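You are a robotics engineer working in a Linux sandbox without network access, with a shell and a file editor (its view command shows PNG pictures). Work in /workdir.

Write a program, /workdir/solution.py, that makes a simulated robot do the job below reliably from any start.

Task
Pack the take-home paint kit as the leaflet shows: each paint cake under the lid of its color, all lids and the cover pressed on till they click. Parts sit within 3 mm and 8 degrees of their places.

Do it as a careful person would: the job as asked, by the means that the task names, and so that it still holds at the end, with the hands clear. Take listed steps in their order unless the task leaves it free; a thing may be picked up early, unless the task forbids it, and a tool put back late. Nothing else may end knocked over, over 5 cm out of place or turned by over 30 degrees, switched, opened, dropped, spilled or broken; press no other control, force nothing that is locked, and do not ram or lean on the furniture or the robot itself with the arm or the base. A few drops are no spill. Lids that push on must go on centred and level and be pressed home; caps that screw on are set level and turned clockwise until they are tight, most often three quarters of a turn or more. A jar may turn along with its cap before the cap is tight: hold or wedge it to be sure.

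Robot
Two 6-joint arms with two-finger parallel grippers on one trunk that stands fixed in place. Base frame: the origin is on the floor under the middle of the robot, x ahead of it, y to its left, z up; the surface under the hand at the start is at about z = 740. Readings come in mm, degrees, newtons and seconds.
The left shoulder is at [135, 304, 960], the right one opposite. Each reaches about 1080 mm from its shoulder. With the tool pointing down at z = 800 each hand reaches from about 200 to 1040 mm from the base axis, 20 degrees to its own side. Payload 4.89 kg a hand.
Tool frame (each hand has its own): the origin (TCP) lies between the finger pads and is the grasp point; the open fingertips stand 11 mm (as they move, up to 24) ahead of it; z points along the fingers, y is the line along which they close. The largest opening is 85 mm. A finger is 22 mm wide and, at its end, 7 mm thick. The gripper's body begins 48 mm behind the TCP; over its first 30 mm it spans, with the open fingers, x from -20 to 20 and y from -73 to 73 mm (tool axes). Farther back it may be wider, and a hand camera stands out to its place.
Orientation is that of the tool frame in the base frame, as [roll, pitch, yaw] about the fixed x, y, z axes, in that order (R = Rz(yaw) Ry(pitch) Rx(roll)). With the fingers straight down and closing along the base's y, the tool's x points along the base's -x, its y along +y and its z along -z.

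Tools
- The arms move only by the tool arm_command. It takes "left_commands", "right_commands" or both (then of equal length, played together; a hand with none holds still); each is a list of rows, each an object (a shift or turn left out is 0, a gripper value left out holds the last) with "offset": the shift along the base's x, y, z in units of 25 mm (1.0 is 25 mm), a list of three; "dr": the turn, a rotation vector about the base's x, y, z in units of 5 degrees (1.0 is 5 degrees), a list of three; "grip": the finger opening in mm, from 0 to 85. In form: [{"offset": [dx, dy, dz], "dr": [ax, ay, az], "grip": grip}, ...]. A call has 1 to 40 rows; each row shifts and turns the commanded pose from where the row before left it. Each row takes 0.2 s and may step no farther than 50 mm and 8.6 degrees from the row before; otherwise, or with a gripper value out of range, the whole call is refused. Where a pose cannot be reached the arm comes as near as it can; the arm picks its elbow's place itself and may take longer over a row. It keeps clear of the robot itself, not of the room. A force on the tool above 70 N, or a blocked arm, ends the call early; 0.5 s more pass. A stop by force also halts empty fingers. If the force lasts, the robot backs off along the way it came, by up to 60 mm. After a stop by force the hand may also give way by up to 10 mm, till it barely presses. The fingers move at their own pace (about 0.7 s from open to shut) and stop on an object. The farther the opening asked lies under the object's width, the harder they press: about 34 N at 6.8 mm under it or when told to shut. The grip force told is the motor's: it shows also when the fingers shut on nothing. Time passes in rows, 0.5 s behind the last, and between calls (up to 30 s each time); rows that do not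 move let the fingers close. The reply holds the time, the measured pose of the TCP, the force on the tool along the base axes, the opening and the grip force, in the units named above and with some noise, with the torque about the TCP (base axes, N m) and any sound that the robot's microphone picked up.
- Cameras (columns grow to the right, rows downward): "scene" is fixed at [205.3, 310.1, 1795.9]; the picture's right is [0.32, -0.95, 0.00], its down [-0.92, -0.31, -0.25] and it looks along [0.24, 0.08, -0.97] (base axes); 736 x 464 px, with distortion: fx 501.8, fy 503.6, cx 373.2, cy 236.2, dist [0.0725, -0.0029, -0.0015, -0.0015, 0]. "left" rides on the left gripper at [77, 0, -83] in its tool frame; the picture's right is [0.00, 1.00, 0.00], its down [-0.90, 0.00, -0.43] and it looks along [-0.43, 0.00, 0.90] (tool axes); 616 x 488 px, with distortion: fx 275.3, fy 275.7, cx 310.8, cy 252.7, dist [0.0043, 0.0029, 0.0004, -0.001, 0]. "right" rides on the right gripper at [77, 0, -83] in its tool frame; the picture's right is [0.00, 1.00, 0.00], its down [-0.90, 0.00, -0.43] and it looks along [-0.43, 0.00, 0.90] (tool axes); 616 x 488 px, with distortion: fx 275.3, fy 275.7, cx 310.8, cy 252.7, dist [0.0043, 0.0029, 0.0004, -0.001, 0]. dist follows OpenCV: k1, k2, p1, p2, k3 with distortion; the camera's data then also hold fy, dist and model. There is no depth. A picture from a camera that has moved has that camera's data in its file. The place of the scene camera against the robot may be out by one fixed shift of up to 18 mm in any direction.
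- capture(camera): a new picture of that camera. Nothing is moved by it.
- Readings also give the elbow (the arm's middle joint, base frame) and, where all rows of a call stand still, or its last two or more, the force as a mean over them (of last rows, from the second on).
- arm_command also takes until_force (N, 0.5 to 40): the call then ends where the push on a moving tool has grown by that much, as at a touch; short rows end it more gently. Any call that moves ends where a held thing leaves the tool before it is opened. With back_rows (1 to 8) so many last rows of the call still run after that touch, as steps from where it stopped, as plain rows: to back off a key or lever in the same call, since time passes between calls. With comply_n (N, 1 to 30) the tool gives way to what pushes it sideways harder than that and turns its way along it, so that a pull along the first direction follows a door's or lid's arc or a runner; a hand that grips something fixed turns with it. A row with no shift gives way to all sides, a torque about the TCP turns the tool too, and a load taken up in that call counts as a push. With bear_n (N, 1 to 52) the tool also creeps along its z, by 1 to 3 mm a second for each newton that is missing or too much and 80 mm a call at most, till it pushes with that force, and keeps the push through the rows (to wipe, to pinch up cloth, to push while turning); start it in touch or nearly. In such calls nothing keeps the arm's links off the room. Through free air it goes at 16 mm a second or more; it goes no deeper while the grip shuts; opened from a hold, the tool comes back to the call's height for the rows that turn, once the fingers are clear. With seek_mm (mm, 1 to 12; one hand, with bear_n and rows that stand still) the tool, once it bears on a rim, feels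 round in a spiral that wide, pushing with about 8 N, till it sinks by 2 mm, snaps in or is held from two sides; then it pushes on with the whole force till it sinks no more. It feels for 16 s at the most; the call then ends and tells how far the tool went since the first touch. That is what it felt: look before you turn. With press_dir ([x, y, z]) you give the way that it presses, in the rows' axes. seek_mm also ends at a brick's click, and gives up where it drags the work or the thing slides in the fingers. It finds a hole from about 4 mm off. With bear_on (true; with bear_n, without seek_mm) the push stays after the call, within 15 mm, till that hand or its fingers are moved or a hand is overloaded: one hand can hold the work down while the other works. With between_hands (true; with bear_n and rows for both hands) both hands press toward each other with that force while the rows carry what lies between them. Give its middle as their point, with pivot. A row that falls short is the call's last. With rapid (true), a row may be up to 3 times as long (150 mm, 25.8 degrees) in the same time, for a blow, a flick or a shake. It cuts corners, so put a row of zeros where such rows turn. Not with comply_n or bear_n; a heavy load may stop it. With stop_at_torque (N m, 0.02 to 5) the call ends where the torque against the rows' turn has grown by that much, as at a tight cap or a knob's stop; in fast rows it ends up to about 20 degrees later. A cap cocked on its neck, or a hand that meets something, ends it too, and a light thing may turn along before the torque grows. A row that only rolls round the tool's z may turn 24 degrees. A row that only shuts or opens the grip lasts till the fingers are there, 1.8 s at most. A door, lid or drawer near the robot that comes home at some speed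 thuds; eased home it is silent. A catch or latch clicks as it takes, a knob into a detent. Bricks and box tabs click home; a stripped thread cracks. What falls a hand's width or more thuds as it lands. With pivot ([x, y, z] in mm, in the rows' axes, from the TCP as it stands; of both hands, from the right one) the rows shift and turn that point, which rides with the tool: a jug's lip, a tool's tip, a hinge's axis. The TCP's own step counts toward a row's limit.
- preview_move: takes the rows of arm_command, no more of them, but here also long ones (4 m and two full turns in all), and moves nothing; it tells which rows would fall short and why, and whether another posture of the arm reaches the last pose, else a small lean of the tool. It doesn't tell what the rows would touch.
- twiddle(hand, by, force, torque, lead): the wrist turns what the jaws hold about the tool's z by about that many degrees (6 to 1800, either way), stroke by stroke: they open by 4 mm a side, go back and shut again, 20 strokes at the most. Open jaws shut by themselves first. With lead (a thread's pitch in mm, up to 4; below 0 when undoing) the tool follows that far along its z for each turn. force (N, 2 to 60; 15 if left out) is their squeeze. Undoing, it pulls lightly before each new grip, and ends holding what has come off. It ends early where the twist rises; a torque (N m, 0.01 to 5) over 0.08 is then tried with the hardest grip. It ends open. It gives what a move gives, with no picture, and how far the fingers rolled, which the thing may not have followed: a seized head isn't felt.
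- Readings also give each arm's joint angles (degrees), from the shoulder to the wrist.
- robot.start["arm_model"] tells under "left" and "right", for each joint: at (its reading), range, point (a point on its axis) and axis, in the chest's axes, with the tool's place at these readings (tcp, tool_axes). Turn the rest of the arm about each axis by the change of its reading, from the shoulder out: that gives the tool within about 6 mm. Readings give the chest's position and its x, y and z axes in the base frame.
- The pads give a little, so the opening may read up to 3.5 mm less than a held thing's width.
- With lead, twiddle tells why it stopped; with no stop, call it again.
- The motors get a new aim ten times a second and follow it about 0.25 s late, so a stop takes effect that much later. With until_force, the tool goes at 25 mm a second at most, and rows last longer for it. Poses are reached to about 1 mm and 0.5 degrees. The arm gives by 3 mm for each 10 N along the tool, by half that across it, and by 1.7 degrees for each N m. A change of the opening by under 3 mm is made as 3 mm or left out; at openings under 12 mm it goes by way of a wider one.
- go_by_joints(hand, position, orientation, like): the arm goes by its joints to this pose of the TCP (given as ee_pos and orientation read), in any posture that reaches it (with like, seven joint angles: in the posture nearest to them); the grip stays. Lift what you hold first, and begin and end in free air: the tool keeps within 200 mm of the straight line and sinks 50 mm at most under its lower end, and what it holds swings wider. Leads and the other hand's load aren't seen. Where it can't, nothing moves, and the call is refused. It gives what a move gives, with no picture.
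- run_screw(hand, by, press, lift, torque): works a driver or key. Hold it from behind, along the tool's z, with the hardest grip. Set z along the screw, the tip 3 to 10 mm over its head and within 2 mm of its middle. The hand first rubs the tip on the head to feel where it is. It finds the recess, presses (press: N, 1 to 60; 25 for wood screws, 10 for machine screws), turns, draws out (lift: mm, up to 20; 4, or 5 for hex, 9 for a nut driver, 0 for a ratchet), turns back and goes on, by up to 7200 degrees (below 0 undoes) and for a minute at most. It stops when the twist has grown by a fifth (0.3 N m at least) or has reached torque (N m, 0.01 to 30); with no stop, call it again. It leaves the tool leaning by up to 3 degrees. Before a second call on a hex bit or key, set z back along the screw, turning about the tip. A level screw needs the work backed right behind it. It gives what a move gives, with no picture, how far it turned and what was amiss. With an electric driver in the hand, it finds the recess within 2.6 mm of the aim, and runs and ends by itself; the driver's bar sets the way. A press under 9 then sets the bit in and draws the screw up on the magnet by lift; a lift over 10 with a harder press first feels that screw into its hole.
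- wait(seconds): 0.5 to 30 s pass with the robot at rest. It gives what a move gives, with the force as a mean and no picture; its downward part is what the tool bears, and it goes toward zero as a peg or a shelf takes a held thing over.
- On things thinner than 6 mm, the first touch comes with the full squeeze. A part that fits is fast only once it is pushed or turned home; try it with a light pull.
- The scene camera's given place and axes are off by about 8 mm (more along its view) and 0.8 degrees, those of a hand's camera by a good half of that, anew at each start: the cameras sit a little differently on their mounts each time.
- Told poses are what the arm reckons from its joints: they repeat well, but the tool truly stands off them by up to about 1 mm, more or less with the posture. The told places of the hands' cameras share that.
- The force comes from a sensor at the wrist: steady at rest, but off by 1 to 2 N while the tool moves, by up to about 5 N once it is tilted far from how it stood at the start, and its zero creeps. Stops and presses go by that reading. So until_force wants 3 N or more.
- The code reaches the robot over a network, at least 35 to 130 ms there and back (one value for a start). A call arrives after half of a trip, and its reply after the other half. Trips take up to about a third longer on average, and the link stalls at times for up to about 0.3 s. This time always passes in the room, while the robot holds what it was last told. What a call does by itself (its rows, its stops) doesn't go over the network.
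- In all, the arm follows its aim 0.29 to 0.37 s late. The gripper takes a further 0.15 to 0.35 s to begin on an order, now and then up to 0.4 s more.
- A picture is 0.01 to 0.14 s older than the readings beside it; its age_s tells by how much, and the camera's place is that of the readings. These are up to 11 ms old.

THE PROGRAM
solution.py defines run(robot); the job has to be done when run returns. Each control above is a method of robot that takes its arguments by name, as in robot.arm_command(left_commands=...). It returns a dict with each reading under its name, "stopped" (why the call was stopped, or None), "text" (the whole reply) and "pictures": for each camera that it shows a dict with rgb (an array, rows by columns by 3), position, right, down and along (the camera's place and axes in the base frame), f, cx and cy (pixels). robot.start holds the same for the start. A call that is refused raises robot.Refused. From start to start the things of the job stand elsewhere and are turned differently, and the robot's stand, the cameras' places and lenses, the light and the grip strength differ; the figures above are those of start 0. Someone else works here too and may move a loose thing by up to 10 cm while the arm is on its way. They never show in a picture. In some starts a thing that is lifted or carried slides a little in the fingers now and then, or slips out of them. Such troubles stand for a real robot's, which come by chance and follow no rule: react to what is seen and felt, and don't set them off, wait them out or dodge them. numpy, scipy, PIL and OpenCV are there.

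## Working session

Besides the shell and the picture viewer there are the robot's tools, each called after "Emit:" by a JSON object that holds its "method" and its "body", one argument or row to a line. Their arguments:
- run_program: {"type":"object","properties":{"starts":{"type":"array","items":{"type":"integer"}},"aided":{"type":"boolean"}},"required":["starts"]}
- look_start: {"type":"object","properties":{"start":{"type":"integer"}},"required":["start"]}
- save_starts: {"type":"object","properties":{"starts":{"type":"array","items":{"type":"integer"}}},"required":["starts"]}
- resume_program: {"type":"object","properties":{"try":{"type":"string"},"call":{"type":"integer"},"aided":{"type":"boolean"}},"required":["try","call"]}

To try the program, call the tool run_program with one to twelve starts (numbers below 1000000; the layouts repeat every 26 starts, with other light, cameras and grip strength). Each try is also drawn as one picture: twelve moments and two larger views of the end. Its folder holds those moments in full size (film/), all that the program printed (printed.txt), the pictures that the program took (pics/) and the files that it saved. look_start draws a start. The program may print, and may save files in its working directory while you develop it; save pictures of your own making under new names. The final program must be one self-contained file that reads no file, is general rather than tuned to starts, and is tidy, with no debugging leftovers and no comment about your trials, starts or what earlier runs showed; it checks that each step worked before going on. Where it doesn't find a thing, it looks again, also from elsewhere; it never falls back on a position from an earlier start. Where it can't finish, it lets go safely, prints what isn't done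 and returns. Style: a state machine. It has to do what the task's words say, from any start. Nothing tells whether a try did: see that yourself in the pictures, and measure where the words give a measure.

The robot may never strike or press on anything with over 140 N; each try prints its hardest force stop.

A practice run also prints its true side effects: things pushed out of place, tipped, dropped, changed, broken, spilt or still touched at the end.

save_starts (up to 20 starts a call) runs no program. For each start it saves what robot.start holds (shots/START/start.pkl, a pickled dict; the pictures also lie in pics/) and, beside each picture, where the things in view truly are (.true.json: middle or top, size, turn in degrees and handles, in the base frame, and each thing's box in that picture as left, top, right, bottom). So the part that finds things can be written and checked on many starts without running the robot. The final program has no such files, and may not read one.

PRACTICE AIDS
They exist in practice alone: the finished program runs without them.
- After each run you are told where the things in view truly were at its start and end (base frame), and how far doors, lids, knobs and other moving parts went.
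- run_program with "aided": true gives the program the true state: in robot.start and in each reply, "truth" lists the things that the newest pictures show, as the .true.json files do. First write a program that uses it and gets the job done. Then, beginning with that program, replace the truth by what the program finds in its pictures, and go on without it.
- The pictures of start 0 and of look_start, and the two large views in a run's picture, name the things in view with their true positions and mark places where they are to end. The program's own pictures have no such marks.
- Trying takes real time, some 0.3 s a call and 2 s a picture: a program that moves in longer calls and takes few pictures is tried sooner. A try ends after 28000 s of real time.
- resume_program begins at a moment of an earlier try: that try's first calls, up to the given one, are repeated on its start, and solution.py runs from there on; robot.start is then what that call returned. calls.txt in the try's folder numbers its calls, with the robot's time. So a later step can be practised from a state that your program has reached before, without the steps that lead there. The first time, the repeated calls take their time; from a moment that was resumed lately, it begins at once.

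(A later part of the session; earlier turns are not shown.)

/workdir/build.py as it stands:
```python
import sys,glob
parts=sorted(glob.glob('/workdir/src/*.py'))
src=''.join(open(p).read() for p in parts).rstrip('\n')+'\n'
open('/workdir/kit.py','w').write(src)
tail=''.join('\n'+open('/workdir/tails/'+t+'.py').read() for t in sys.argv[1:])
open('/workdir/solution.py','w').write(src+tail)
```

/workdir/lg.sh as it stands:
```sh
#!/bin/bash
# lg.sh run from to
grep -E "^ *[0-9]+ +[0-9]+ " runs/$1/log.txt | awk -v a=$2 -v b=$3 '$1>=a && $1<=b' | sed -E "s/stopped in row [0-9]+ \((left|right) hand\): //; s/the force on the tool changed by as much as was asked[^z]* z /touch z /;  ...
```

Emit:
{"method": "run_program", "body": {
  "starts": [127,147,150,160],
  "aided": true
}}

```text
start 127: the program ran to its end; ended at 959 s after 534 calls; force stops 0; side effects: none; picture: runs/035_start127/film.png
truly, at the start (base frame, mm): paint cake middle [528.0, -41.0, 766.0], turned -32.0 degrees; paint cake middle [764.0, 312.0, 766.0], turned -68.0 degrees; paint cake middle [521.0, 118.0, 766.0], turned 42.0 degrees; paint cake middle [384.0, -122.0, 756.0], turned 135.0 degrees; paint cake middle [490.0, -2.0, 766.0], turned 176.0 degrees; paint cake middle [564.0, 163.0, 766.0], turned 71.0 degrees; paint dauber middle [454.0, -161.0, 764.0], turned -140.0 degrees; flower stamp middle [677.0, 11.0, 768.0], turned 38.0 degrees; wooden house middle [810.0, 357.0, 772.0], turned -135.0 degrees; kit brush middle [623.0, 206.0, 759.0], turned -44.0 degrees; paste stick middle [956.0, 194.0, 762.0], turned 34.0 degrees; paint lid middle [534.0, -138.0, 757.0], turned 68.0 degrees; paint lid middle [361.0, -26.0, 753.0], turned -81.0 degrees; paint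 lid middle [602.0, 67.0, 757.0], turned -19.0 degrees; paint lid middle [441.0, -48.0, 757.0], turned 147.0 degrees; paint lid middle [574.0, -83.0, 757.0], turned -69.0 degrees
truly, at the end (base frame, mm): paint cake middle [872.0, 162.0, 771.0], turned 1.0 degrees; paint cake middle [838.0, 127.0, 771.0], turned -69.0 degrees; paint cake middle [803.0, 93.0, 771.0], turned 104.0 degrees; paint cake middle [837.0, 198.0, 771.0], turned 170.0 degrees; paint cake middle [801.0, 163.0, 771.0], turned -147.0 degrees; paint cake middle [768.0, 128.0, 771.0], turned 62.0 degrees; paint dauber middle [769.0, 58.0, 776.0], turned -2.0 degrees; flower stamp middle [732.0, 93.0, 773.0], turned 45.0 degrees; wooden house middle [724.0, 50.0, 777.0], turned 135.0 degrees; kit brush middle [773.0, 200.0, 765.0], turned -135.0 degrees; paste stick middle [694.0, 122.0, 768.0], turned -135.0 degrees; paint lid middle [872.0, 162.0, 783.0], turned 112.0 degrees; paint lid middle [838.0, 127.0, 783.0], turned -139.0 degrees; paint lid middle [803.0, 93.0, 783.0], turned -91.0 degrees; paint lid middle [837.0, 198.0, 783.0], turned -74.0 degrees; paint lid middle [801.0, 163.0, 783.0], turned -20.0 degrees
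The paint kit is packed.
t 959 real 1267 60 carry yellow cake: DROP; 146 side green cake; 220 carry green lid: DROP; 284 carry orange lid: DROP; 348 carry house: DROP; 383 carry stamp: DROP; seek dauber; 438 carry stick: DROP; 500 carry cover: DROP

start 147: the program ran to its end; ended at 1018 s after 553 calls; force stops 0; side effects: none; picture: runs/035_start147/film.png
truly, at the start (base frame, mm): paint cake middle [752.0, -82.0, 766.0], turned 161.0 degrees; paint cake middle [642.0, 20.0, 766.0], turned -98.0 degrees; paint cake middle [683.0, -133.0, 766.0], turned -4.0 degrees; paint cake middle [527.0, 33.0, 756.0], turned 47.0 degrees; paint cake middle [644.0, -300.0, 766.0], turned 2.0 degrees; paint cake middle [546.0, -89.0, 766.0], turned 13.0 degrees; paint dauber middle [827.0, -121.0, 771.0], turned 47.0 degrees; flower stamp middle [791.0, -244.0, 754.0], turned 96.0 degrees; wooden house middle [880.0, 287.0, 772.0], turned -135.0 degrees; kit brush middle [760.0, 152.0, 765.0], turned -135.0 degrees; paste stick middle [996.0, 434.0, 762.0], turned 154.0 degrees; paint lid middle [615.0, -61.0, 757.0], turned 130.0 degrees; paint lid middle [654.0, 111.0, 757.0], turned -115.0 degrees; paint lid middle [441.0, -91.0, 755.0], turned 50.0 degrees; paint lid middle [711.0, -259.0, 757.0], turned 40.0 degrees; paint lid middle [700.0, 173.0, 754.0], turned 86.0 degrees
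truly, at the end (base frame, mm): paint cake middle [942.0, 91.0, 771.0], turned -177.0 degrees; paint cake middle [908.0, 56.0, 771.0], turned -79.0 degrees; paint cake middle [873.0, 21.0, 771.0], turned 17.0 degrees; paint cake middle [907.0, 127.0, 771.0], turned 101.0 degrees; paint cake middle [872.0, 92.0, 771.0], turned 48.0 degrees; paint cake middle [837.0, 57.0, 771.0], turned 27.0 degrees; paint dauber middle [837.0, -13.0, 776.0], turned 37.0 degrees; flower stamp middle [803.0, 23.0, 773.0], turned 45.0 degrees; wooden house middle [793.0, -21.0, 777.0], turned 135.0 degrees; kit brush middle [842.0, 129.0, 765.0], turned -135.0 degrees; paste stick middle [765.0, 51.0, 768.0], turned -135.0 degrees; paint lid middle [942.0, 91.0, 783.0], turned 160.0 degrees; paint lid middle [908.0, 56.0, 783.0], turned -70.0 degrees; paint lid middle [873.0, 21.0, 783.0], turned -173.0 degrees; paint lid middle [907.0, 127.0, 783.0], turned 80.0 degrees; paint lid middle [872.0, 92.0, 783.0], turned 150.0 degrees
The paint kit is packed.
t 1018 real 1347 270 carry house: DROP; seek house; 300 side stamp; 338 carry dauber: it slipped out of the fingers; 355 side dauber; 400 carry stick: DROP; 445 carry brush: DROP; 473 side brush; 519 carry cover: DROP

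start 150: the program ran to its end; ended at 646 s after 296 calls; force stops 0; side effects: pk orange on the floor; picture: runs/035_start150/film.png
truly, at the start (base frame, mm): paint cake middle [850.0, -24.0, 766.0], turned -52.0 degrees; paint cake middle [657.0, 229.0, 756.0], turned -138.0 degrees; paint cake middle [399.0, -105.0, 760.0], turned -76.0 degrees; paint cake middle [626.0, -142.0, 766.0], turned 145.0 degrees; paint cake middle [654.0, 117.0, 766.0], turned 26.0 degrees; paint cake middle [504.0, -50.0, 766.0], turned 30.0 degrees; paint dauber middle [728.0, -119.0, 771.0], turned 0.0 degrees; flower stamp middle [706.0, -20.0, 768.0], turned 92.0 degrees; wooden house middle [845.0, 322.0, 772.0], turned -135.0 degrees; kit brush middle [756.0, 217.0, 765.0], turned -134.0 degrees; paste stick middle [943.0, 453.0, 762.0], turned -86.0 degrees; paint lid middle [684.0, -165.0, 757.0], turned -22.0 degrees; paint lid middle [663.0, -65.0, 757.0], turned 67.0 degrees; paint lid middle [610.0, -235.0, 757.0], turned -136.0 degrees; paint lid middle [472.0, -3.0, 757.0], turned 49.0 degrees; paint lid middle [518.0, -216.0, 752.0], turned -11.0 degrees
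truly, at the end (base frame, mm): paint cake middle [850.0, -24.0, 766.0], turned -52.0 degrees; paint cake middle [456.0, 441.0, 14.0], turned -56.0 degrees; paint cake middle [839.0, 57.0, 771.0], turned 22.0 degrees; paint cake middle [626.0, -142.0, 766.0], turned 145.0 degrees; paint cake middle [654.0, 117.0, 766.0], turned 27.0 degrees; paint cake middle [504.0, -50.0, 766.0], turned 30.0 degrees; paint dauber middle [728.0, -119.0, 771.0], turned 1.0 degrees; flower stamp middle [706.0, -20.0, 768.0], turned 92.0 degrees; wooden house middle [845.0, 322.0, 772.0], turned -135.0 degrees; kit brush middle [756.0, 217.0, 765.0], turned -134.0 degrees; paste stick middle [943.0, 453.0, 762.0], turned -86.0 degrees; paint lid middle [684.0, -165.0, 757.0], turned -22.0 degrees; paint lid middle [663.0, -65.0, 757.0], turned 67.0 degrees; paint lid middle [610.0, -235.0, 757.0], turned -136.0 degrees; paint lid middle [472.0, -3.0, 757.0], turned 49.0 degrees; paint lid middle [518.0, -216.0, 752.0], turned -11.0 degrees
Stopped at the orange cake: it is not to be seen. Not done: orange cake, red cake, purple cake, blue cake, green cake, purple lid, blue lid, green lid, yellow lid, orange lid, red lid, house, stamp, dauber, stick, brush, cover.
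t 646 real 813 85 carry orange cake: DROP; 94 find orange cake: it is no longer where it was; 161 survey orange cake: it is not to be seen; 228 survey orange cake: it is not to be seen; 295 survey orange cake: it is not to be seen

start 160: the program ran to its end; ended at 1294 s after 665 calls; force stops 0; side effects: none; picture: runs/035_start160/film.png
truly, at the start (base frame, mm): paint cake middle [821.0, -88.0, 766.0], turned -5.0 degrees; paint cake middle [930.0, -103.0, 766.0], turned -52.0 degrees; paint cake middle [765.0, -77.0, 766.0], turned 105.0 degrees; paint cake middle [836.0, -281.0, 766.0], turned 119.0 degrees; paint cake middle [965.0, 13.0, 766.0], turned 15.0 degrees; paint cake middle [733.0, -255.0, 766.0], turned 10.0 degrees; paint dauber middle [821.0, -211.0, 771.0], turned -116.0 degrees; flower stamp middle [906.0, -375.0, 754.0], turned 133.0 degrees; wooden house middle [720.0, 275.0, 772.0], turned -90.0 degrees; kit brush middle [909.0, 271.0, 759.0], turned 143.0 degrees; paste stick middle [735.0, 478.0, 762.0], turned 15.0 degrees; paint lid middle [983.0, -270.0, 757.0], turned -149.0 degrees; paint lid middle [674.0, -223.0, 754.0], turned 31.0 degrees; paint lid middle [865.0, -149.0, 757.0], turned -176.0 degrees; paint lid middle [727.0, -132.0, 757.0], turned -14.0 degrees; paint lid middle [908.0, -270.0, 757.0], turned 58.0 degrees
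truly, at the end (base frame, mm): paint cake middle [892.0, 124.0, 771.0], turned -35.0 degrees; paint cake middle [892.0, 75.0, 771.0], turned 119.0 degrees; paint cake middle [842.0, 124.0, 771.0], turned -12.0 degrees; paint cake middle [842.0, 76.0, 771.0], turned 39.0 degrees; paint dauber middle [892.0, 26.0, 776.0], turned -79.0 degrees; flower stamp middle [842.0, 26.0, 773.0], turned 90.0 degrees; wooden house middle [866.0, -11.0, 777.0], turned 0.0 degrees; kit brush middle [794.0, 130.0, 764.0], turned -90.0 degrees; paste stick middle [794.0, 19.0, 768.0], turned -90.0 degrees; paint lid middle [892.0, 174.0, 783.0], turned -102.0 degrees; paint lid middle [892.0, 124.0, 783.0], turned -94.0 degrees; paint lid middle [892.0, 75.0, 783.0], turned -106.0 degrees; paint lid middle [842.0, 174.0, 783.0], turned -35.0 degrees; paint lid middle [842.0, 124.0, 783.0], turned 5.0 degrees; paint lid middle [842.0, 76.0, 783.0], turned 29.0 degrees; case cover middle [844.0, 87.0, 791.0], turned -90.0 degrees
The paint kit is packed.
t 1294 real 1693 60 carry yellow cake: DROP; seek purple cake; 164 carry purple lid: DROP; seek purple lid; 202 carry blue lid: DROP; 339 carry house: DROP; 354 side house; 358 grasp house: the fingers did not close on it; 368 side house; 372 grasp house: the fingers did not close on it; 382 side house; 386 grasp house: the fingers did not close on it; 421 side house; 425 grasp house: the fingers did not close on it; 435 side house; 453 side house; seek house; 500 carry stamp: DROP; 576 carry brush: DROP; 585 side brush; 631 carry cover: DROP
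```

```bash
cd /workdir && ./lg.sh 035_start160 336 470 | grep -v "arm_command\|capture" | head -90
```

```text
 337 644 grasp house -> CARRY opening 5.9
 339 648 DROP house [875.5 122.4 843.8]
 339 648 !! carry house Setback('the arm was stopped: DROP')
 340 649 recover house -> FIND 
 342 650 track house -> FIND [854.9 94.6 770.5] -0.1
 348 662 locate house 0.74 [872.3 147.5 787.7] tilt 78
 354 674 locate house 0.74 [871.8 148.1 787.1] tilt 77
 354 674 find house -> PLAN at [871.8 148.1 787.1] tilt 77 TRUE d=[-0.2 0.1 0.1] tilt 79
 354 674 plan house -> AIM l SIDE ROUGH up [-1. -0. 0.] 26.6 w28 tilt 0/55 inc 0 open 17/9 el 51/92
 356 680 aim 0.74 [0.6 -0.8 -0.1 0.4 0.2 0.5]
 356 680 aim house -> GRASP at [872.4 147.3 787.] tilt 77 TRUE d=[0.4 -0.7 0.] tilt 79
 358 684 !! grasp house Setback('the fingers did not close on it')
 360 687 recover house -> FIND 
 362 688 track house -> FIND [854.9 94.6 770.5] -0.1
 368 698 locate house 0.70 [874.5 151.6 788.] tilt 67
 368 698 find house -> PLAN at [874.5 151.6 788.] tilt 67 TRUE d=[0.5 -0.4 -0.] tilt 68
 368 698 plan house -> AIM l SIDE ROUGH up [0. 0. 1.] 16.6 w32 tilt 0/67 inc 0 open 17/9 el 42/59
 370 702 aim 0.73 [-0.2 -0.3 0. 0.9 -0.3 0.2]
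 370 702 aim house -> GRASP at [874.4 151.3 788.] tilt 68 TRUE d=[0.4 -0.7 0.] tilt 68
 372 706 !! grasp house Setback('the fingers did not close on it')
 374 708 recover house -> FIND 
 376 713 track house -> FIND [854.9 94.6 770.5] -0.1
 382 722 locate house 0.66 [872.3 150. 786.] tilt 81
 382 722 find house -> PLAN at [872.3 150. 786.] tilt 81 TRUE d=[-0.7 -0. 1.] tilt 83
 382 722 plan house -> AIM l SIDE ROUGH up [-1. -0. 0.] 27.5 w32 tilt 0/54 inc 0 open 17/9 el 49/104
 384 734 aim 0.71 [-0. -0.4 -0.1 0.2 0. 0.7]
 384 734 aim house -> GRASP at [872.3 149.6 785.9] tilt 81 TRUE d=[-0.7 -0.4 0.9] tilt 83
 386 738 !! grasp house Setback('the fingers did not close on it')
 388 741 recover house -> FIND 
 390 745 track house -> FIND [854.9 94.6 770.5] -0.1
 396 756 locate house 0.66 [875.6 155.5 787.8] tilt 80
 396 756 find house -> PLAN at [875.6 155.5 787.8] tilt 80 TRUE d=[-0.4 0.5 -0.2] tilt 82
 399 761 {uf: 4} touch z 810.5 F [0.5, 0.2, 1.3] 
 400 764 {'bear_n': 6} None z 818.3 F [12.0, 7.6, 6.8] 
 401 770 nudge house -> CHOOSE 
 403 774 retrack [-10.7 -8.1 -0. -0. 0. 0.]
 403 774 track house -> FIND [844.2 86.5 770.5] -0.0
 409 784 locate house 0.68 [859.8 134.5 789.6] tilt 38
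 415 802 locate house 0.71 [860.9 134. 788.] tilt 90
 421 813 locate house 0.72 [861.5 135. 787.] tilt 89
 421 813 find house -> PLAN at [861.5 135. 787.] tilt 89 TRUE d=[0.5 0. -0.] tilt 90
 421 813 plan house -> AIM l SIDE up [-1. -0. -0.] 39.0 w6 tilt 37/0 inc 37 open 9/9 el 78/79
 423 820 aim 0.66 [-0.3 0.2 -0.1 -0.2 0.1 0.3]
 423 820 aim house -> GRASP at [861.2 135.2 786.9] tilt 88 TRUE d=[0.2 0.2 -0.1] tilt 90
 425 824 !! grasp house Setback('the fingers did not close on it')
 427 827 recover house -> FIND 
 429 829 track house -> FIND [844.2 86.5 770.5] -0.0
 435 839 locate house 0.72 [862.3 140.2 785.8] tilt 89
 435 839 find house -> PLAN at [862.3 140.2 785.8] tilt 89 TRUE d=[-0.7 0.2 0.8] tilt 90
 435 839 plan house -> AIM l SIDE up [-1. -0. -0.] 49.5 w6 tilt 53/29 inc 45 open 9/9 el 95/106
 437 846 aim 0.59 [-0.2 -0. -0. 0.4 -0.1 -0.3]
 437 846 aim house -> GRASP at [862.1 140.1 785.7] tilt 89 TRUE d=[-0.9 0.1 0.7] tilt 90
 440 852 grasp house -> CARRY opening 5.5
 442 855 fit house 0.74* 0.74 0.75 [-0.5 -0.1 -0.2 -0.6 0.1 0.3]
 445 859 {uf: 5} touch z 812.9 F [0.5, 1.1, 0.2] 
 445 860 insert house -> RELEASE rest [-0. -0.5 0.4 0.1 0.1 -0.1]
 453 880 locate house 0.82 [781.3 284. 771.5] tilt 90
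 453 880 find house -> PLAN at [781.3 284. 771.5] tilt 90 TRUE d=[0.3 -0. 0.5] tilt 90
 453 880 plan house -> AIM l SIDE up [-0. -0. 1.] 20.1 w6 tilt 37/52 inc 0 open 17/9 el 21/110
 455 884 aim 0.76 [-0.4 -0.3 0. -0. 0. 0.1]
 455 884 aim house -> GRASP at [780.9 283.7 771.5] tilt 90 TRUE d=[-0.1 -0.3 0.5] tilt 90
 458 890 grasp house -> CARRY opening 5.9
 460 894 fit house 0.45 0.53* 0.58 [-0.9 -0.1 1.2 -0. -0. -0.1]
 463 898 {uf: 5} touch z 780.5 F [0.4, 0.7, 0.1] 
 463 900 insert house -> RELEASE rest [-0.1 0.1 -0.7 0. -0.1 -0.3]
```

```bash
cd /workdir && python build.py && md5sum solution.py && (python -m pyflakes solution.py 2>&1 | head); awk 'length>120' solution.py | wc -l; grep -n "open(\|import \|truth\|print(" solution.py; cat src/d_view.py src/e_fit.py
```

```text
855b7e4ed0fc647413593b1b165a4d43  solution.py
python3.13: No module named pyflakes
0
12:from contextlib import suppress
13:from dataclasses import dataclass, field, replace
14:from enum import Enum
15:from functools import cached_property, lru_cache
16:from itertools import combinations, product
18:import cv2
19:import numpy as np
20:from scipy.optimize import least_squares
21:from scipy.spatial import ConvexHull
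22:from scipy.spatial.transform import Rotation
1908:            print(f"Stopped at the {self.part.name}: {trouble}. Not done: {', '.join(left)}.")
1910:            print("The paint kit is packed.")

# ------------------------------------------------------------------ pictures

@dataclass
class Lens:
    """What is learnt about a camera: how it sits on its mount and its colour cast."""
    mount: np.ndarray = field(default_factory=lambda: np.zeros(6))
    gain: np.ndarray = field(default_factory=lambda: np.ones(3))
    calibrated: bool = False


class View:
    """A picture with the camera that took it."""

    def __init__(self, picture, lens, tool=None, opening=WIDE):
        self.rgb = np.asarray(picture["rgb"], np.uint8)
        self.lens, self.tool, self.opening = lens, tool, opening
        self.told = frame(*(np.asarray(picture[k], float) for k in ("right", "down", "along", "position")))
        self.focal = np.array([picture["f"], picture.get("fy", picture["f"])])
        self.centre = np.array([picture["cx"], picture["cy"]])
        self.distortion = np.asarray(picture.get("dist", np.zeros(5)), float)
        self.camera = self.mounted(lens.mount)

    def mounted(self, mount):
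        return self.told @ pose(mount[:3], mount[3:])

    def project(self, points, camera=None):
        camera = self.camera if camera is None else camera
        local = (points - origin(camera)) @ camera[:3, :3]
        x, y = np.moveaxis(np.clip(local[..., :2] / np.maximum(local[..., 2:], 1), -3, 3), -1, 0)
        k1, k2, p1, p2, k3 = self.distortion
        r2 = x * x + y * y
        radial = 1 + r2 * (k1 + r2 * (k2 + r2 * k3))
        bent = [x * radial + 2 * p1 * x * y + p2 * (r2 + 2 * x * x),
                y * radial + 2 * p2 * x * y + p1 * (r2 + 2 * y * y)]
        return np.stack(bent, -1) * self.focal + self.centre

    @cached_property
    def grey(self):
        return self.rgb.astype(np.float32).mean(2)

    @cached_property
    def balanced(self):
        return cv2.GaussianBlur(self.rgb * self.lens.gain.astype(np.float32), None, 0.6)

    def hidden(self, pieces=()):
        """A mask of the picture's border, the fingers and further convex pieces."""
        mask = np.ones(self.rgb.shape[:2], np.float32)
        mask[2:-2, 2:-2] = 0
        if self.tool is not None:
            for extent in finger_boxes(self.opening):
                fill(mask, self.project(place(self.tool, box(*extent))), 1, 2 if self.lens.calibrated else 22)
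        for piece in pieces:
            fill(mask, self.project(piece), 1, 2)
        return mask


def sample(image, pixels, outside=0):
    """Interpolate a picture at an array of pixel positions."""
    flat = np.asarray(pixels, np.float32).reshape(-1, pixels.shape[-2], 2)
    values = cv2.remap(image, flat, None, cv2.INTER_LINEAR, borderValue=outside)
    return values.reshape(pixels.shape[:-1] + image.shape[2:])


def peaks(values, positions):
    """Place and height of the peak in each row, between the samples."""
    rows, best = np.arange(len(values)), np.clip(values.argmax(1), 1, len(positions) - 2)
    before, top, after = (values[rows, best + k] for k in (-1, 0, 1))
    part = np.clip(0.5 * (before - after) / np.minimum(before - 2 * top + after, -1e-6), -1, 1)
    return positions[best] + part * (positions[1] - positions[0]), top


# ------------------------------------------------------------ finding the tray

def spot_tray(view, centre, span, cell, yaws):
    """The best match (score, pose) of the tray's pattern around a place on the table."""
    def grid(a, b):
        xs, ys = (np.arange(-round(half / cell), round(half / cell) + 1) * cell for half in (a, b))
        return np.stack(np.meshgrid(xs, ys, [0.0], indexing="ij"), -1)[:, :, 0]

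    cells = grid(TRAY_HALF[0] + 15, TRAY_HALF[1] + 15)
    pattern = np.where((abs(cells[..., :2]) < TRAY_HALF).all(-1), 1 - 0.5 * in_cut_out(cells), 0.2)
    pattern = cv2.GaussianBlur(pattern.astype(np.float32), None, 0.8)
    area = grid(span, span)
    centre = np.append(centre[:2], TABLE_Z - TABLE)
    pixels = view.project(area + centre)
    hidden = sample(view.hidden(), pixels, 1) > 0.5
    flat = np.where(hidden, np.median(view.grey), sample(view.grey, pixels)).astype(np.float32)
    flat += 4 * (np.indices(flat.shape).sum(0) % 2)  # keeps blank areas from matching anything
    best = (0, None)
    for yaw in yaws:
        spin = cv2.getRotationMatrix2D(((len(flat) - 1) / 2,) * 2, -yaw, 1)
        image = cv2.warpAffine(flat, spin, flat.shape, flags=cv2.INTER_NEAREST, borderMode=cv2.BORDER_REFLECT)
        _, score, _, (j, i) = cv2.minMaxLoc(cv2.matchTemplate(image, pattern, cv2.TM_CCOEFF_NORMED))
        if score > best[0]:
            best = (score, pose(centre, yaw * Z) @ pose(area[i, j] - cells[0, 0]))
    return best


def tray_marks(view, tray, reach, hidden):
    """Edges of the tray in a picture: points in its frame, their pixels and the edges' normals."""
    pixels = view.project(place(tray, EDGE_POINTS))
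    along = unit(view.project(place(tray, EDGE_POINTS + 0.2 * np.cross(Z, EDGE_NORMALS))) - pixels)
    normals = np.stack([-along[:, 1], along[:, 0]], 1)
    steps = np.arange(-reach - 1, reach + 1.1, 0.5)
    probes = pixels[:, None] + steps[:, None] * normals[:, None]
    profile = sum(sample(view.grey, probes + k * along[:, None]) for k in (-1, 0, 1)) / 3
    white = np.percentile(profile[:, 0], 75)
    drop = (profile[:, :-4] - profile[:, 4:]) / (white + 1) * (profile[:, :-4] > 0.72 * white)
    offset, strength = peaks(np.minimum(drop, 0.15 + 0.2 * drop), steps[2:-2])
    clear = sample(hidden, probes, 1).max(1) < 0.5
    good = clear & (strength > 0.06)
    return EDGE_POINTS[good], (pixels + offset[:, None] * normals)[good], normals[good]


def mark_errors(view, tray, marks, camera=None):
    points, pixels, normals = marks
    return np.sum((view.project(place(tray, points), camera) - pixels) * normals, 1)


def fit_tray(view, tray, doubt, reaches, hiding=()):
    """Refine the tray's pose on one picture; returns it with the edges that agree."""
    hidden, nudge = view.hidden(hiding), np.zeros(6)
    for reach in reaches:
        marks = tray_marks(view, nudged(tray, nudge), reach, hidden)
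        nudge = least_squares(lambda v: np.append(mark_errors(view, nudged(tray, v), marks), v / doubt),
                              nudge, loss="cauchy", f_scale=reach / 5, ftol=1e-3).x
    tray = nudged(tray, nudge)
    agree = abs(mark_errors(view, tray, marks)) < 0.8
    return tray, tuple(m[agree] for m in marks)


def fit_mount(views, tray, hiding):
    """Find from several pictures of the tray both its pose and how the camera is mounted."""
    seen = []
    for view in views:
        _, rough = spot_tray(view, origin(tray), 165, 1.5, heading(tray[:3, 0]) + np.arange(-2, 2.1, 1))
        if rough is not None:
            _, marks = fit_tray(view, rough, np.array([9, 9, 9, 1, 1, 3]), (5, 3, 2, 2), hiding)
            if len(marks[0]) > 80:
                seen.append((view, marks))
    if len(seen) < 4:
        raise Setback("too few good pictures of the tray")

    def unpack(v):
        return pose(v[:3], v[3] * Z), v[4:]

    def errors(v):
        tray, mount = unpack(v)
        found = [mark_errors(view, tray, marks, view.mounted(mount)) / 3 for view, marks in seen]
        return np.concatenate(found + [mount / [40, 40, 40, 4, 4, 4], [(v[2] - TABLE_Z + TABLE) / 8]])

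    start = np.concatenate([origin(tray), [heading(tray[:3, 0])], np.zeros(6)])
    result = least_squares(errors, start, loss="soft_l1", f_scale=0.15, x_scale="jac", ftol=1e-6)
    if np.median(abs(result.fun)) * 3 > 0.8:
        raise Setback("the pictures of the tray disagree")
    return unpack(result.x)


def white_balance(views, tray, mount):
    """Channel gains that make the tray's shaded and unclipped whites neutral."""
    inside = place(tray, EDGE_POINTS + 3 * EDGE_NORMALS * in_cut_out(EDGE_POINTS + EDGE_NORMALS)[:, None])
    colours = np.concatenate([sample(view.rgb, view.project(inside, view.mounted(mount))) for view in views])
    colours = colours.astype(float)
    colours = colours[(colours.min(1) > 80) & (colours.max(1) < 200) & (colours.min(1) > 0.65 * colours.max(1))]
    return np.median(colours[:, 1:2] / colours, 0)


def spot_leaflet(views, tray):
    """The pose of the leaflet's foot, from where its white paper borders the table."""
    up = slanted(X, np.radians(LEAFLET_LEAN))
    sides = [(s * LEAFLET_HALF * Y + h * up, -s * Y) for s in (-1, 1) for h in range(10, 130, 8)]
    foot = [(y * Y, up) for y in np.linspace(-0.95, 0.95, 30) * LEAFLET_HALF]
    border, inward = np.moveaxis(np.array(sides + foot), 1, 0)
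    probes = np.concatenate([border + 5 * inward, border - 5 * inward])
    maps = [(view, cv2.blur(likeness(view.balanced, "white"), (3, 3)) - 0.5, view.hidden()) for view in views]
    best = np.array([185.0, 0, 0])
    for spans, steps in (((56, 140, 12), (8, 10, 2)), ((6, 8, 1.5), (2, 2, 0.5))):
        options = best + np.array(list(product(*(np.arange(-a, a + 0.1, b) for a, b in zip(spans, steps)))))
        feet = tray @ pose(options * (1, 1, 0) + TABLE * Z, options * Z)
        score = 0
        for view, white, hidden in maps:
            pixels = view.project(place(feet, probes))
            inside, outside = np.split(sample(white, pixels) * (sample(hidden, pixels, 1) < 0.5), 2, axis=1)
            score = score + (inside - outside).sum(1)
        best = options[score.argmax()]
    return feet[score.argmax()]


# ----------------------------------------------------------- finding the parts

def likeness(colours, name, slack=0):
    """How much white-balanced colours (rows, columns, 3) look like a named one, from 0 to 1."""
    hue, saturation, value = np.moveaxis(cv2.cvtColor(colours.astype(np.float32), cv2.COLOR_RGB2HSV), -1, 0)
    middle, tolerance, least, most = COLOURS[name]
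    ramps = [(tolerance + slack + 4 - abs((hue - middle + 180) % 360 - 180)) / 5, (saturation - least) / 0.1 + 0.5,
             (most + slack / 40 - saturation) / 0.06 + 0.5, (value - (110 if name == "white" else 28)) / 15]
    return np.clip(ramps, 0, 1).prod(0)


def outline(view, part, piece, at, tray):
    """Visible points of a piece's outline, in the base frame, and its outward normals in the picture."""
    pixels = view.project(place(at, piece.points)).astype(np.float32)
    ring = cv2.convexHull(pixels, returnPoints=False).ravel()
    sides = pixels[np.roll(ring, -1)] - pixels[ring]
    run = np.cumsum(length(sides))
    count = int(np.clip(run[-1] / 3, 4, 64))
    marks = (np.arange(count) + 0.5) * run[-1] / count
    side = np.searchsorted(run, marks)
    share = ((run[side] - marks) / length(sides[side]))[:, None]
    points = share * piece.points[ring[side]] + (1 - share) * piece.points[np.roll(ring, -1)[side]]
    eye = (origin(view.camera) - origin(at)) @ at[:3, :3]
    seen = np.ones(count, bool)
    for other in part.pieces:
        if other is not piece and other.opaque:
            seen &= ~other.hides(points, eye)
            if other.colour == piece.colour:  # no edge shows in front of the same colour
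                seen &= ~other.hides(2 * points - eye, points)
    points = place(at, points)
    if tray is not None:
        sunk, eye = (place(np.linalg.inv(tray), p) for p in (points, origin(view.camera)[None]))
        crossing = sunk + (eye - sunk) * sunk[:, 2:] / (sunk[:, 2:] - eye[:, 2:])
        seen &= (sunk[:, 2] > 1) | in_cut_out(crossing) | (abs(crossing[:, :2]) > TRAY_HALF).any(1)
    return points[seen], unit(sides[side[seen]][:, ::-1] * (1, -1))


def part_marks(view, part, at, reach, hidden, tray):
    """For points on a part's outline: how its pose moves them, where the edge lies, how clear it is."""
    found = [np.zeros((0, 8))]
    steps = np.arange(-reach - 2, reach + 2.1, 0.5)
    for piece in part.pieces:
        points, normals = outline(view, part, piece, at, tray) if piece.colour else ((), ())
        if not len(points):
            continue
        pixels = view.project(points[:, None] + np.vstack([np.zeros(3), 0.1 * np.eye(3)]))
        slopes = np.sum((pixels[:, 1:] - pixels[:, :1]) * normals[:, None], -1) * 10
        probes = pixels[:, :1] + steps[:, None] * normals[:, None]
        colours = sample(view.balanced, probes)
        alike = likeness(colours, piece.colour, 3)
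        total = colours.sum(-1, keepdims=True) + 300
        shade = np.concatenate([colours / total, 0.1 * np.log(total)], -1)
        change = length(shade[:, 6:-2] - shade[:, 2:-6]) / 0.055
        gate = np.maximum(alike[:, :-8], alike[:, 1:-7]) * (1 - 0.85 * alike[:, 8:])
        nearness = 1 - 0.3 * (steps[4:-4] / reach) ** 2
        rough, clarity = peaks(np.minimum(change, 0.7 + 0.3 * np.sqrt(change)) * gate * nearness, steps[4:-4])
        offset, _ = peaks(change * (abs(steps[4:-4] - rough[:, None]) < 1.3), steps[4:-4])
        marks = np.column_stack([slopes, np.radians(np.cross(points - origin(at), slopes)), offset, clarity.clip(0, 1)])
        found.append(marks[sample(hidden, probes[:, abs(steps) <= 2], 1).max(1) < 0.5])
    return np.concatenate(found)


def fit_part(part, sights, start, doubt, reaches, tray=None):
    """Refine a part's pose on (view, hidden mask) pairs; returns it and the share of the outline that agrees.

    doubt tells how far the start may be off: six spreads or their covariance.
    With tray, what is sunk in it does not count.
    """
    doubt = np.asarray(doubt, float)
    trust = np.diag(doubt**-2) if doubt.ndim == 1 else np.linalg.inv(doubt)
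    at = start
    for reach in reaches:
        marks = np.concatenate([part_marks(view, part, at, reach, hidden, tray) for view, hidden in sights])
        slopes, offsets, clarity = marks[:, :6], marks[:, 6], marks[:, 7]
        step, drift = np.zeros(6), gap(start, at)
        for scale in np.geomspace(reach, reach / 4, 5):
            weighted = slopes.T * clarity / (1 + ((slopes @ step - offsets) / scale) ** 2)
            step = np.linalg.solve(weighted @ slopes + trust, weighted @ offsets - trust @ drift)
        at = nudged(at, step)
    agree = np.minimum(1, 3 * clarity) * np.exp(-((slopes @ step - offsets) / 1.0) ** 2)
    return at, agree.sum() / (len(agree) + 8)


def fit_expected(part, sights, start, doubts, tray=None):
    """Fit a part that is expected at start, with three ever wider doubts.

    A fit that lets the part stray has to agree better to be chosen; in the tray
    much better, as the dark rim of an opening makes the part in it look raised.
    """
    firm, slid, twisted = (fit_part(part, sights, start, doubt, (14, 9, 5, 3, 2, 2)[skip:], tray)
                           for doubt, skip in zip(doubts, (2, 0, 0)))
    if twisted[1] > max(firm[1] + 0.16, slid[1] + 0.1):
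        return twisted
    return slid if slid[1] > firm[1] + (0.06 if tray is None else 0.2) else firm


def hollow_vote(view, hidden, part, at):
    """Above 0 if the rim of a recess shows at the part's hollow end, below 0 if that end is plain."""
    radius, z = part.hollow
    facing = np.sign(z) * unit(origin(view.camera) - origin(at @ pose(z * Z))) @ at[:3, 2]
    spokes = rings(*[(radius + r, z) for r in np.arange(-4, 3.1, 0.25)], sides=120)
    pixels = view.project(place(at, spokes)).reshape(-1, 120, 2)
    seen = sample(hidden, pixels, 1).reshape(-1, 24, 5).max((0, 2)) < 0.5
    if facing < 0.4 or seen.sum() < 8:
        return 0
    colours = sample(view.rgb * view.lens.gain.astype(np.float32), pixels).reshape(-1, 24, 5, 3).mean(2) + 4
    glow = np.log(colours.max(-1) / np.median(colours[:8].max(-1), 0))
    own = np.where(length(unit(colours) - np.median(unit(colours[:8]), (0, 1))) < 0.1, glow, -1)
    rim = np.max([own[8 + k:21 + k] for k in range(2, 8)], 0)
    groove = (np.minimum(rim, 0) - glow[8:21]).max(0).clip(0)
    return np.clip(groove[seen].mean() / 0.035 - 1, -1, 1.5) * facing * seen.mean()


def right_way_round(part, sights, at):
    """The pose, or the one with the ends swapped if the pictures speak for that."""
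    ways = [at, part.reversed(at)]
    votes = [sum(hollow_vote(*sight, part, way) for sight in sights) for way in ways] if part.hollow else (0, 0)
    return ways[int(votes[1] > votes[0] + 0.1)]


def stances(part):
    """Turns in which a part may be found: at rest, or leaning on an edge."""
    found = []
    for up in part.stances:
        span = 360 / (part.fold or 360) if abs(up[2]) > 0.99 else 360
        found += [turned(Z, yaw) @ swung(up, Z) for yaw in np.arange(0, span, 15 if part.long else 30)]
    if not part.long:
        spins = (0, 30, 60) if part.fold else (0,)
        found += [turned(Z, yaw) @ turned(X, 32) @ turned(Z, spin) for yaw in range(0, 360, 60) for spin in spins]
    return found


def levelled(part, at, within):
    """The pose turned into the nearest stance, or None if none is that near."""
    up = at[2, :3]
    if part.fold:
        ways = place(part.spins(), np.array(part.stances)).reshape(-1, 3)
    else:
        ways = [Z, -Z, unit(up * (1, 1, 0) + 1e-6 * X)]
    nearest = min(ways, key=lambda way: angle(way, up))
    return at @ swung(nearest, up) if angle(nearest, up) < within else None


class Survey:
    """Pictures of the table, searched for parts."""

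    CELL = 3.0

    def __init__(self, views, tray, leaflet, packed):
        self.tray, self.leaflet = tray, np.concatenate(leaflet)
        self.ground = Terrain([place(tray, piece) for piece in FIXTURES], tray[2, 3] + TABLE)
        self.known = [place(tray, stand) for stand in STANDS] + packed
        self.sights = [(view, view.hidden(self.known)) for view in views]
        self.levels = {}

    @staticmethod
    def merit(view, hidden, points):
        """How well a picture shows the points: the nearer and steeper, the better."""
        rays = origin(view.camera) - points
        seen = sample(hidden, view.project(points), 1) < 0.5
        return seen * (300 / length(rays).clip(170)) ** 2 * unit(rays)[..., 2].clip(0) ** 2

    def level(self, height):
        """A grid at some height over the ground, and each picture's colours and weights on it."""
        if height not in self.levels:
            xs, ys = np.arange(-275, 260, self.CELL), np.arange(-560, 560, self.CELL)
            cells = place(self.tray, np.stack(np.meshgrid(xs, ys, [0.0], indexing="ij"), -1)[:, :, 0])
            cells[..., 2] = cv2.GaussianBlur(self.ground.height(cells), None, 4) + height
            colours = [sample(view.balanced, view.project(cells)) for view, _ in self.sights]
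            weights = [self.merit(view, view.hidden(self.known + [self.leaflet]), cells) for view, _ in self.sights]
            self.levels[height] = cells, colours, weights / (np.sum(weights, 0) + 0.01)
        return self.levels[height]

    def spots(self, part):
        """Places on the ground where the colours suit a part, best first."""
        height = 57 if part.name == "cover" else 12
        cells, colours, weights = self.level(height)

        def votes(colour, spread):
            alike = sum(w * likeness(c, colour) for w, c in zip(weights, colours))
            return cv2.GaussianBlur(alike, None, spread / self.CELL)

        main, *others = dict.fromkeys(piece.colour for piece in part.pieces if piece.colour)
        score = votes(main, 18) if part.long else votes(main, 8) - votes(main, 20)
        if part.at is not None:
            score *= 1 + 2 * (length(cells - origin(part.at)) < 110)
        if main == "wood" and others:
            score *= np.minimum(1, 0.25 + 12 * sum(votes(colour, 14) for colour in others))
        tops = np.argwhere((score == cv2.dilate(score, np.ones((7, 7)))) & (score > 0.04))
        return [cells[i, j] - height * Z for i, j in sorted(tops, key=lambda top: -score[tuple(top)])]

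    def best_sights(self, point, count=4):
        around = point + box((-12, 12), (-12, 12), (0, 0), 12)
        merits = np.array([self.merit(view, hidden, around) for view, hidden in self.sights])
        merits = merits.min(1) + 0.3 * merits.mean(1)
        return [self.sights[i] for i in np.argsort(-merits)[:count] if merits[i] > max(0.03, 0.1 * merits.max())]

    def refine(self, part, at):
        """Fit a part near a pose; one that seems to rest flat is taken to do so."""
        sights = self.best_sights(place(at, part.points).mean(0) + 10 * Z)
        if not sights:
            return at, 0
        weight = 1 if len(sights) > 1 else 0.7  # in a single picture the background can deceive
        at, agreement = fit_part(part, sights, at, (9, 9, 9, 30, 30, 30), (6, 4, 2, 2), self.tray)
        sunk = at[2, 3] - part.depth(at) < self.ground.level - 6
        agreement *= not sunk
        flat = levelled(part, at, 14)
        if flat is not None:
            ground = self.ground.height(place(flat, 0.7 * part.points)).max()
            flat[2, 3] = ground + part.depth(flat)
            if abs(flat[2, 3] - at[2, 3]) < 5 or sunk:
                rest = fit_part(part, sights, flat, (9, 9, 0.01, 0.01, 0.01, 30), (4, 2, 2), self.tray)
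                if rest[1] > 0.8 * agreement:
                    return rest[0], weight * max(rest[1], agreement)
        return at, weight * agreement

    def fit_at(self, part, spot):
        """The best (pose, agreement) of a part at a spot, however it lies."""
        sights = self.best_sights(spot + 12 * Z, 3)
        rough, fits = [], [(None, 0)]
        sinks = (0, 11) if spot[2] > self.tray[2, 3] - 6 else (0,)
        for turn, sink in product(stances(part), sinks) if sights else ():
            middle = turn[:3, :3] @ part.pieces[0].points.mean(0) * (part.long, part.long, 0)
            start = shifted(turn, spot - middle + (part.depth(turn) - sink) * Z)
            rough.append(fit_part(part, sights, start, (6, 6, 4, 12, 12, 12), (11, 6, 3), self.tray))
        for at, _ in sorted(rough, key=lambda fit: -fit[1])[:3]:
            fits.append(self.refine(part, at))
            fits += [self.refine(part, other) for other in part.lookalikes(fits[-1][0])]
        return max(fits, key=lambda fit: fit[1])

    def locate(self, parts, others):
        """A (pose, agreement) for each of some parts of one colour, apart from each other and from others."""
        def apart(*poses):
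            return all(length(origin(a - b)) > 16 for a, b in combinations([p for p in poses if p is not None], 2))

        taken = [other.at for other in others if other.colour == parts[0].colour]
        options = []
        for part in parts:
            fits = [(None, 0)]
            spots = self.spots(part)[:5 + len(taken)]
            for spot in sorted(spots, key=lambda spot: not all(apart(pose(spot + 8 * Z), at) for at in taken)):
                if len(fits) <= len(parts) or max(agreement for _, agreement in fits) < 0.7:
                    fit = self.fit_at(part, spot)
                    fits += [fit] * all(apart(fit[0], at) for at in taken)
            options.append(fits)
        choices = [fits for fits in product(*options) if apart(*(at for at, _ in fits))]
        return max(choices, key=lambda fits: sum(agreement**2 for _, agreement in fits))
```

```bash
cd /workdir && cp solution.py solution_plain_036.py && cp -r src src_bak5
```

```text
(no output)
```

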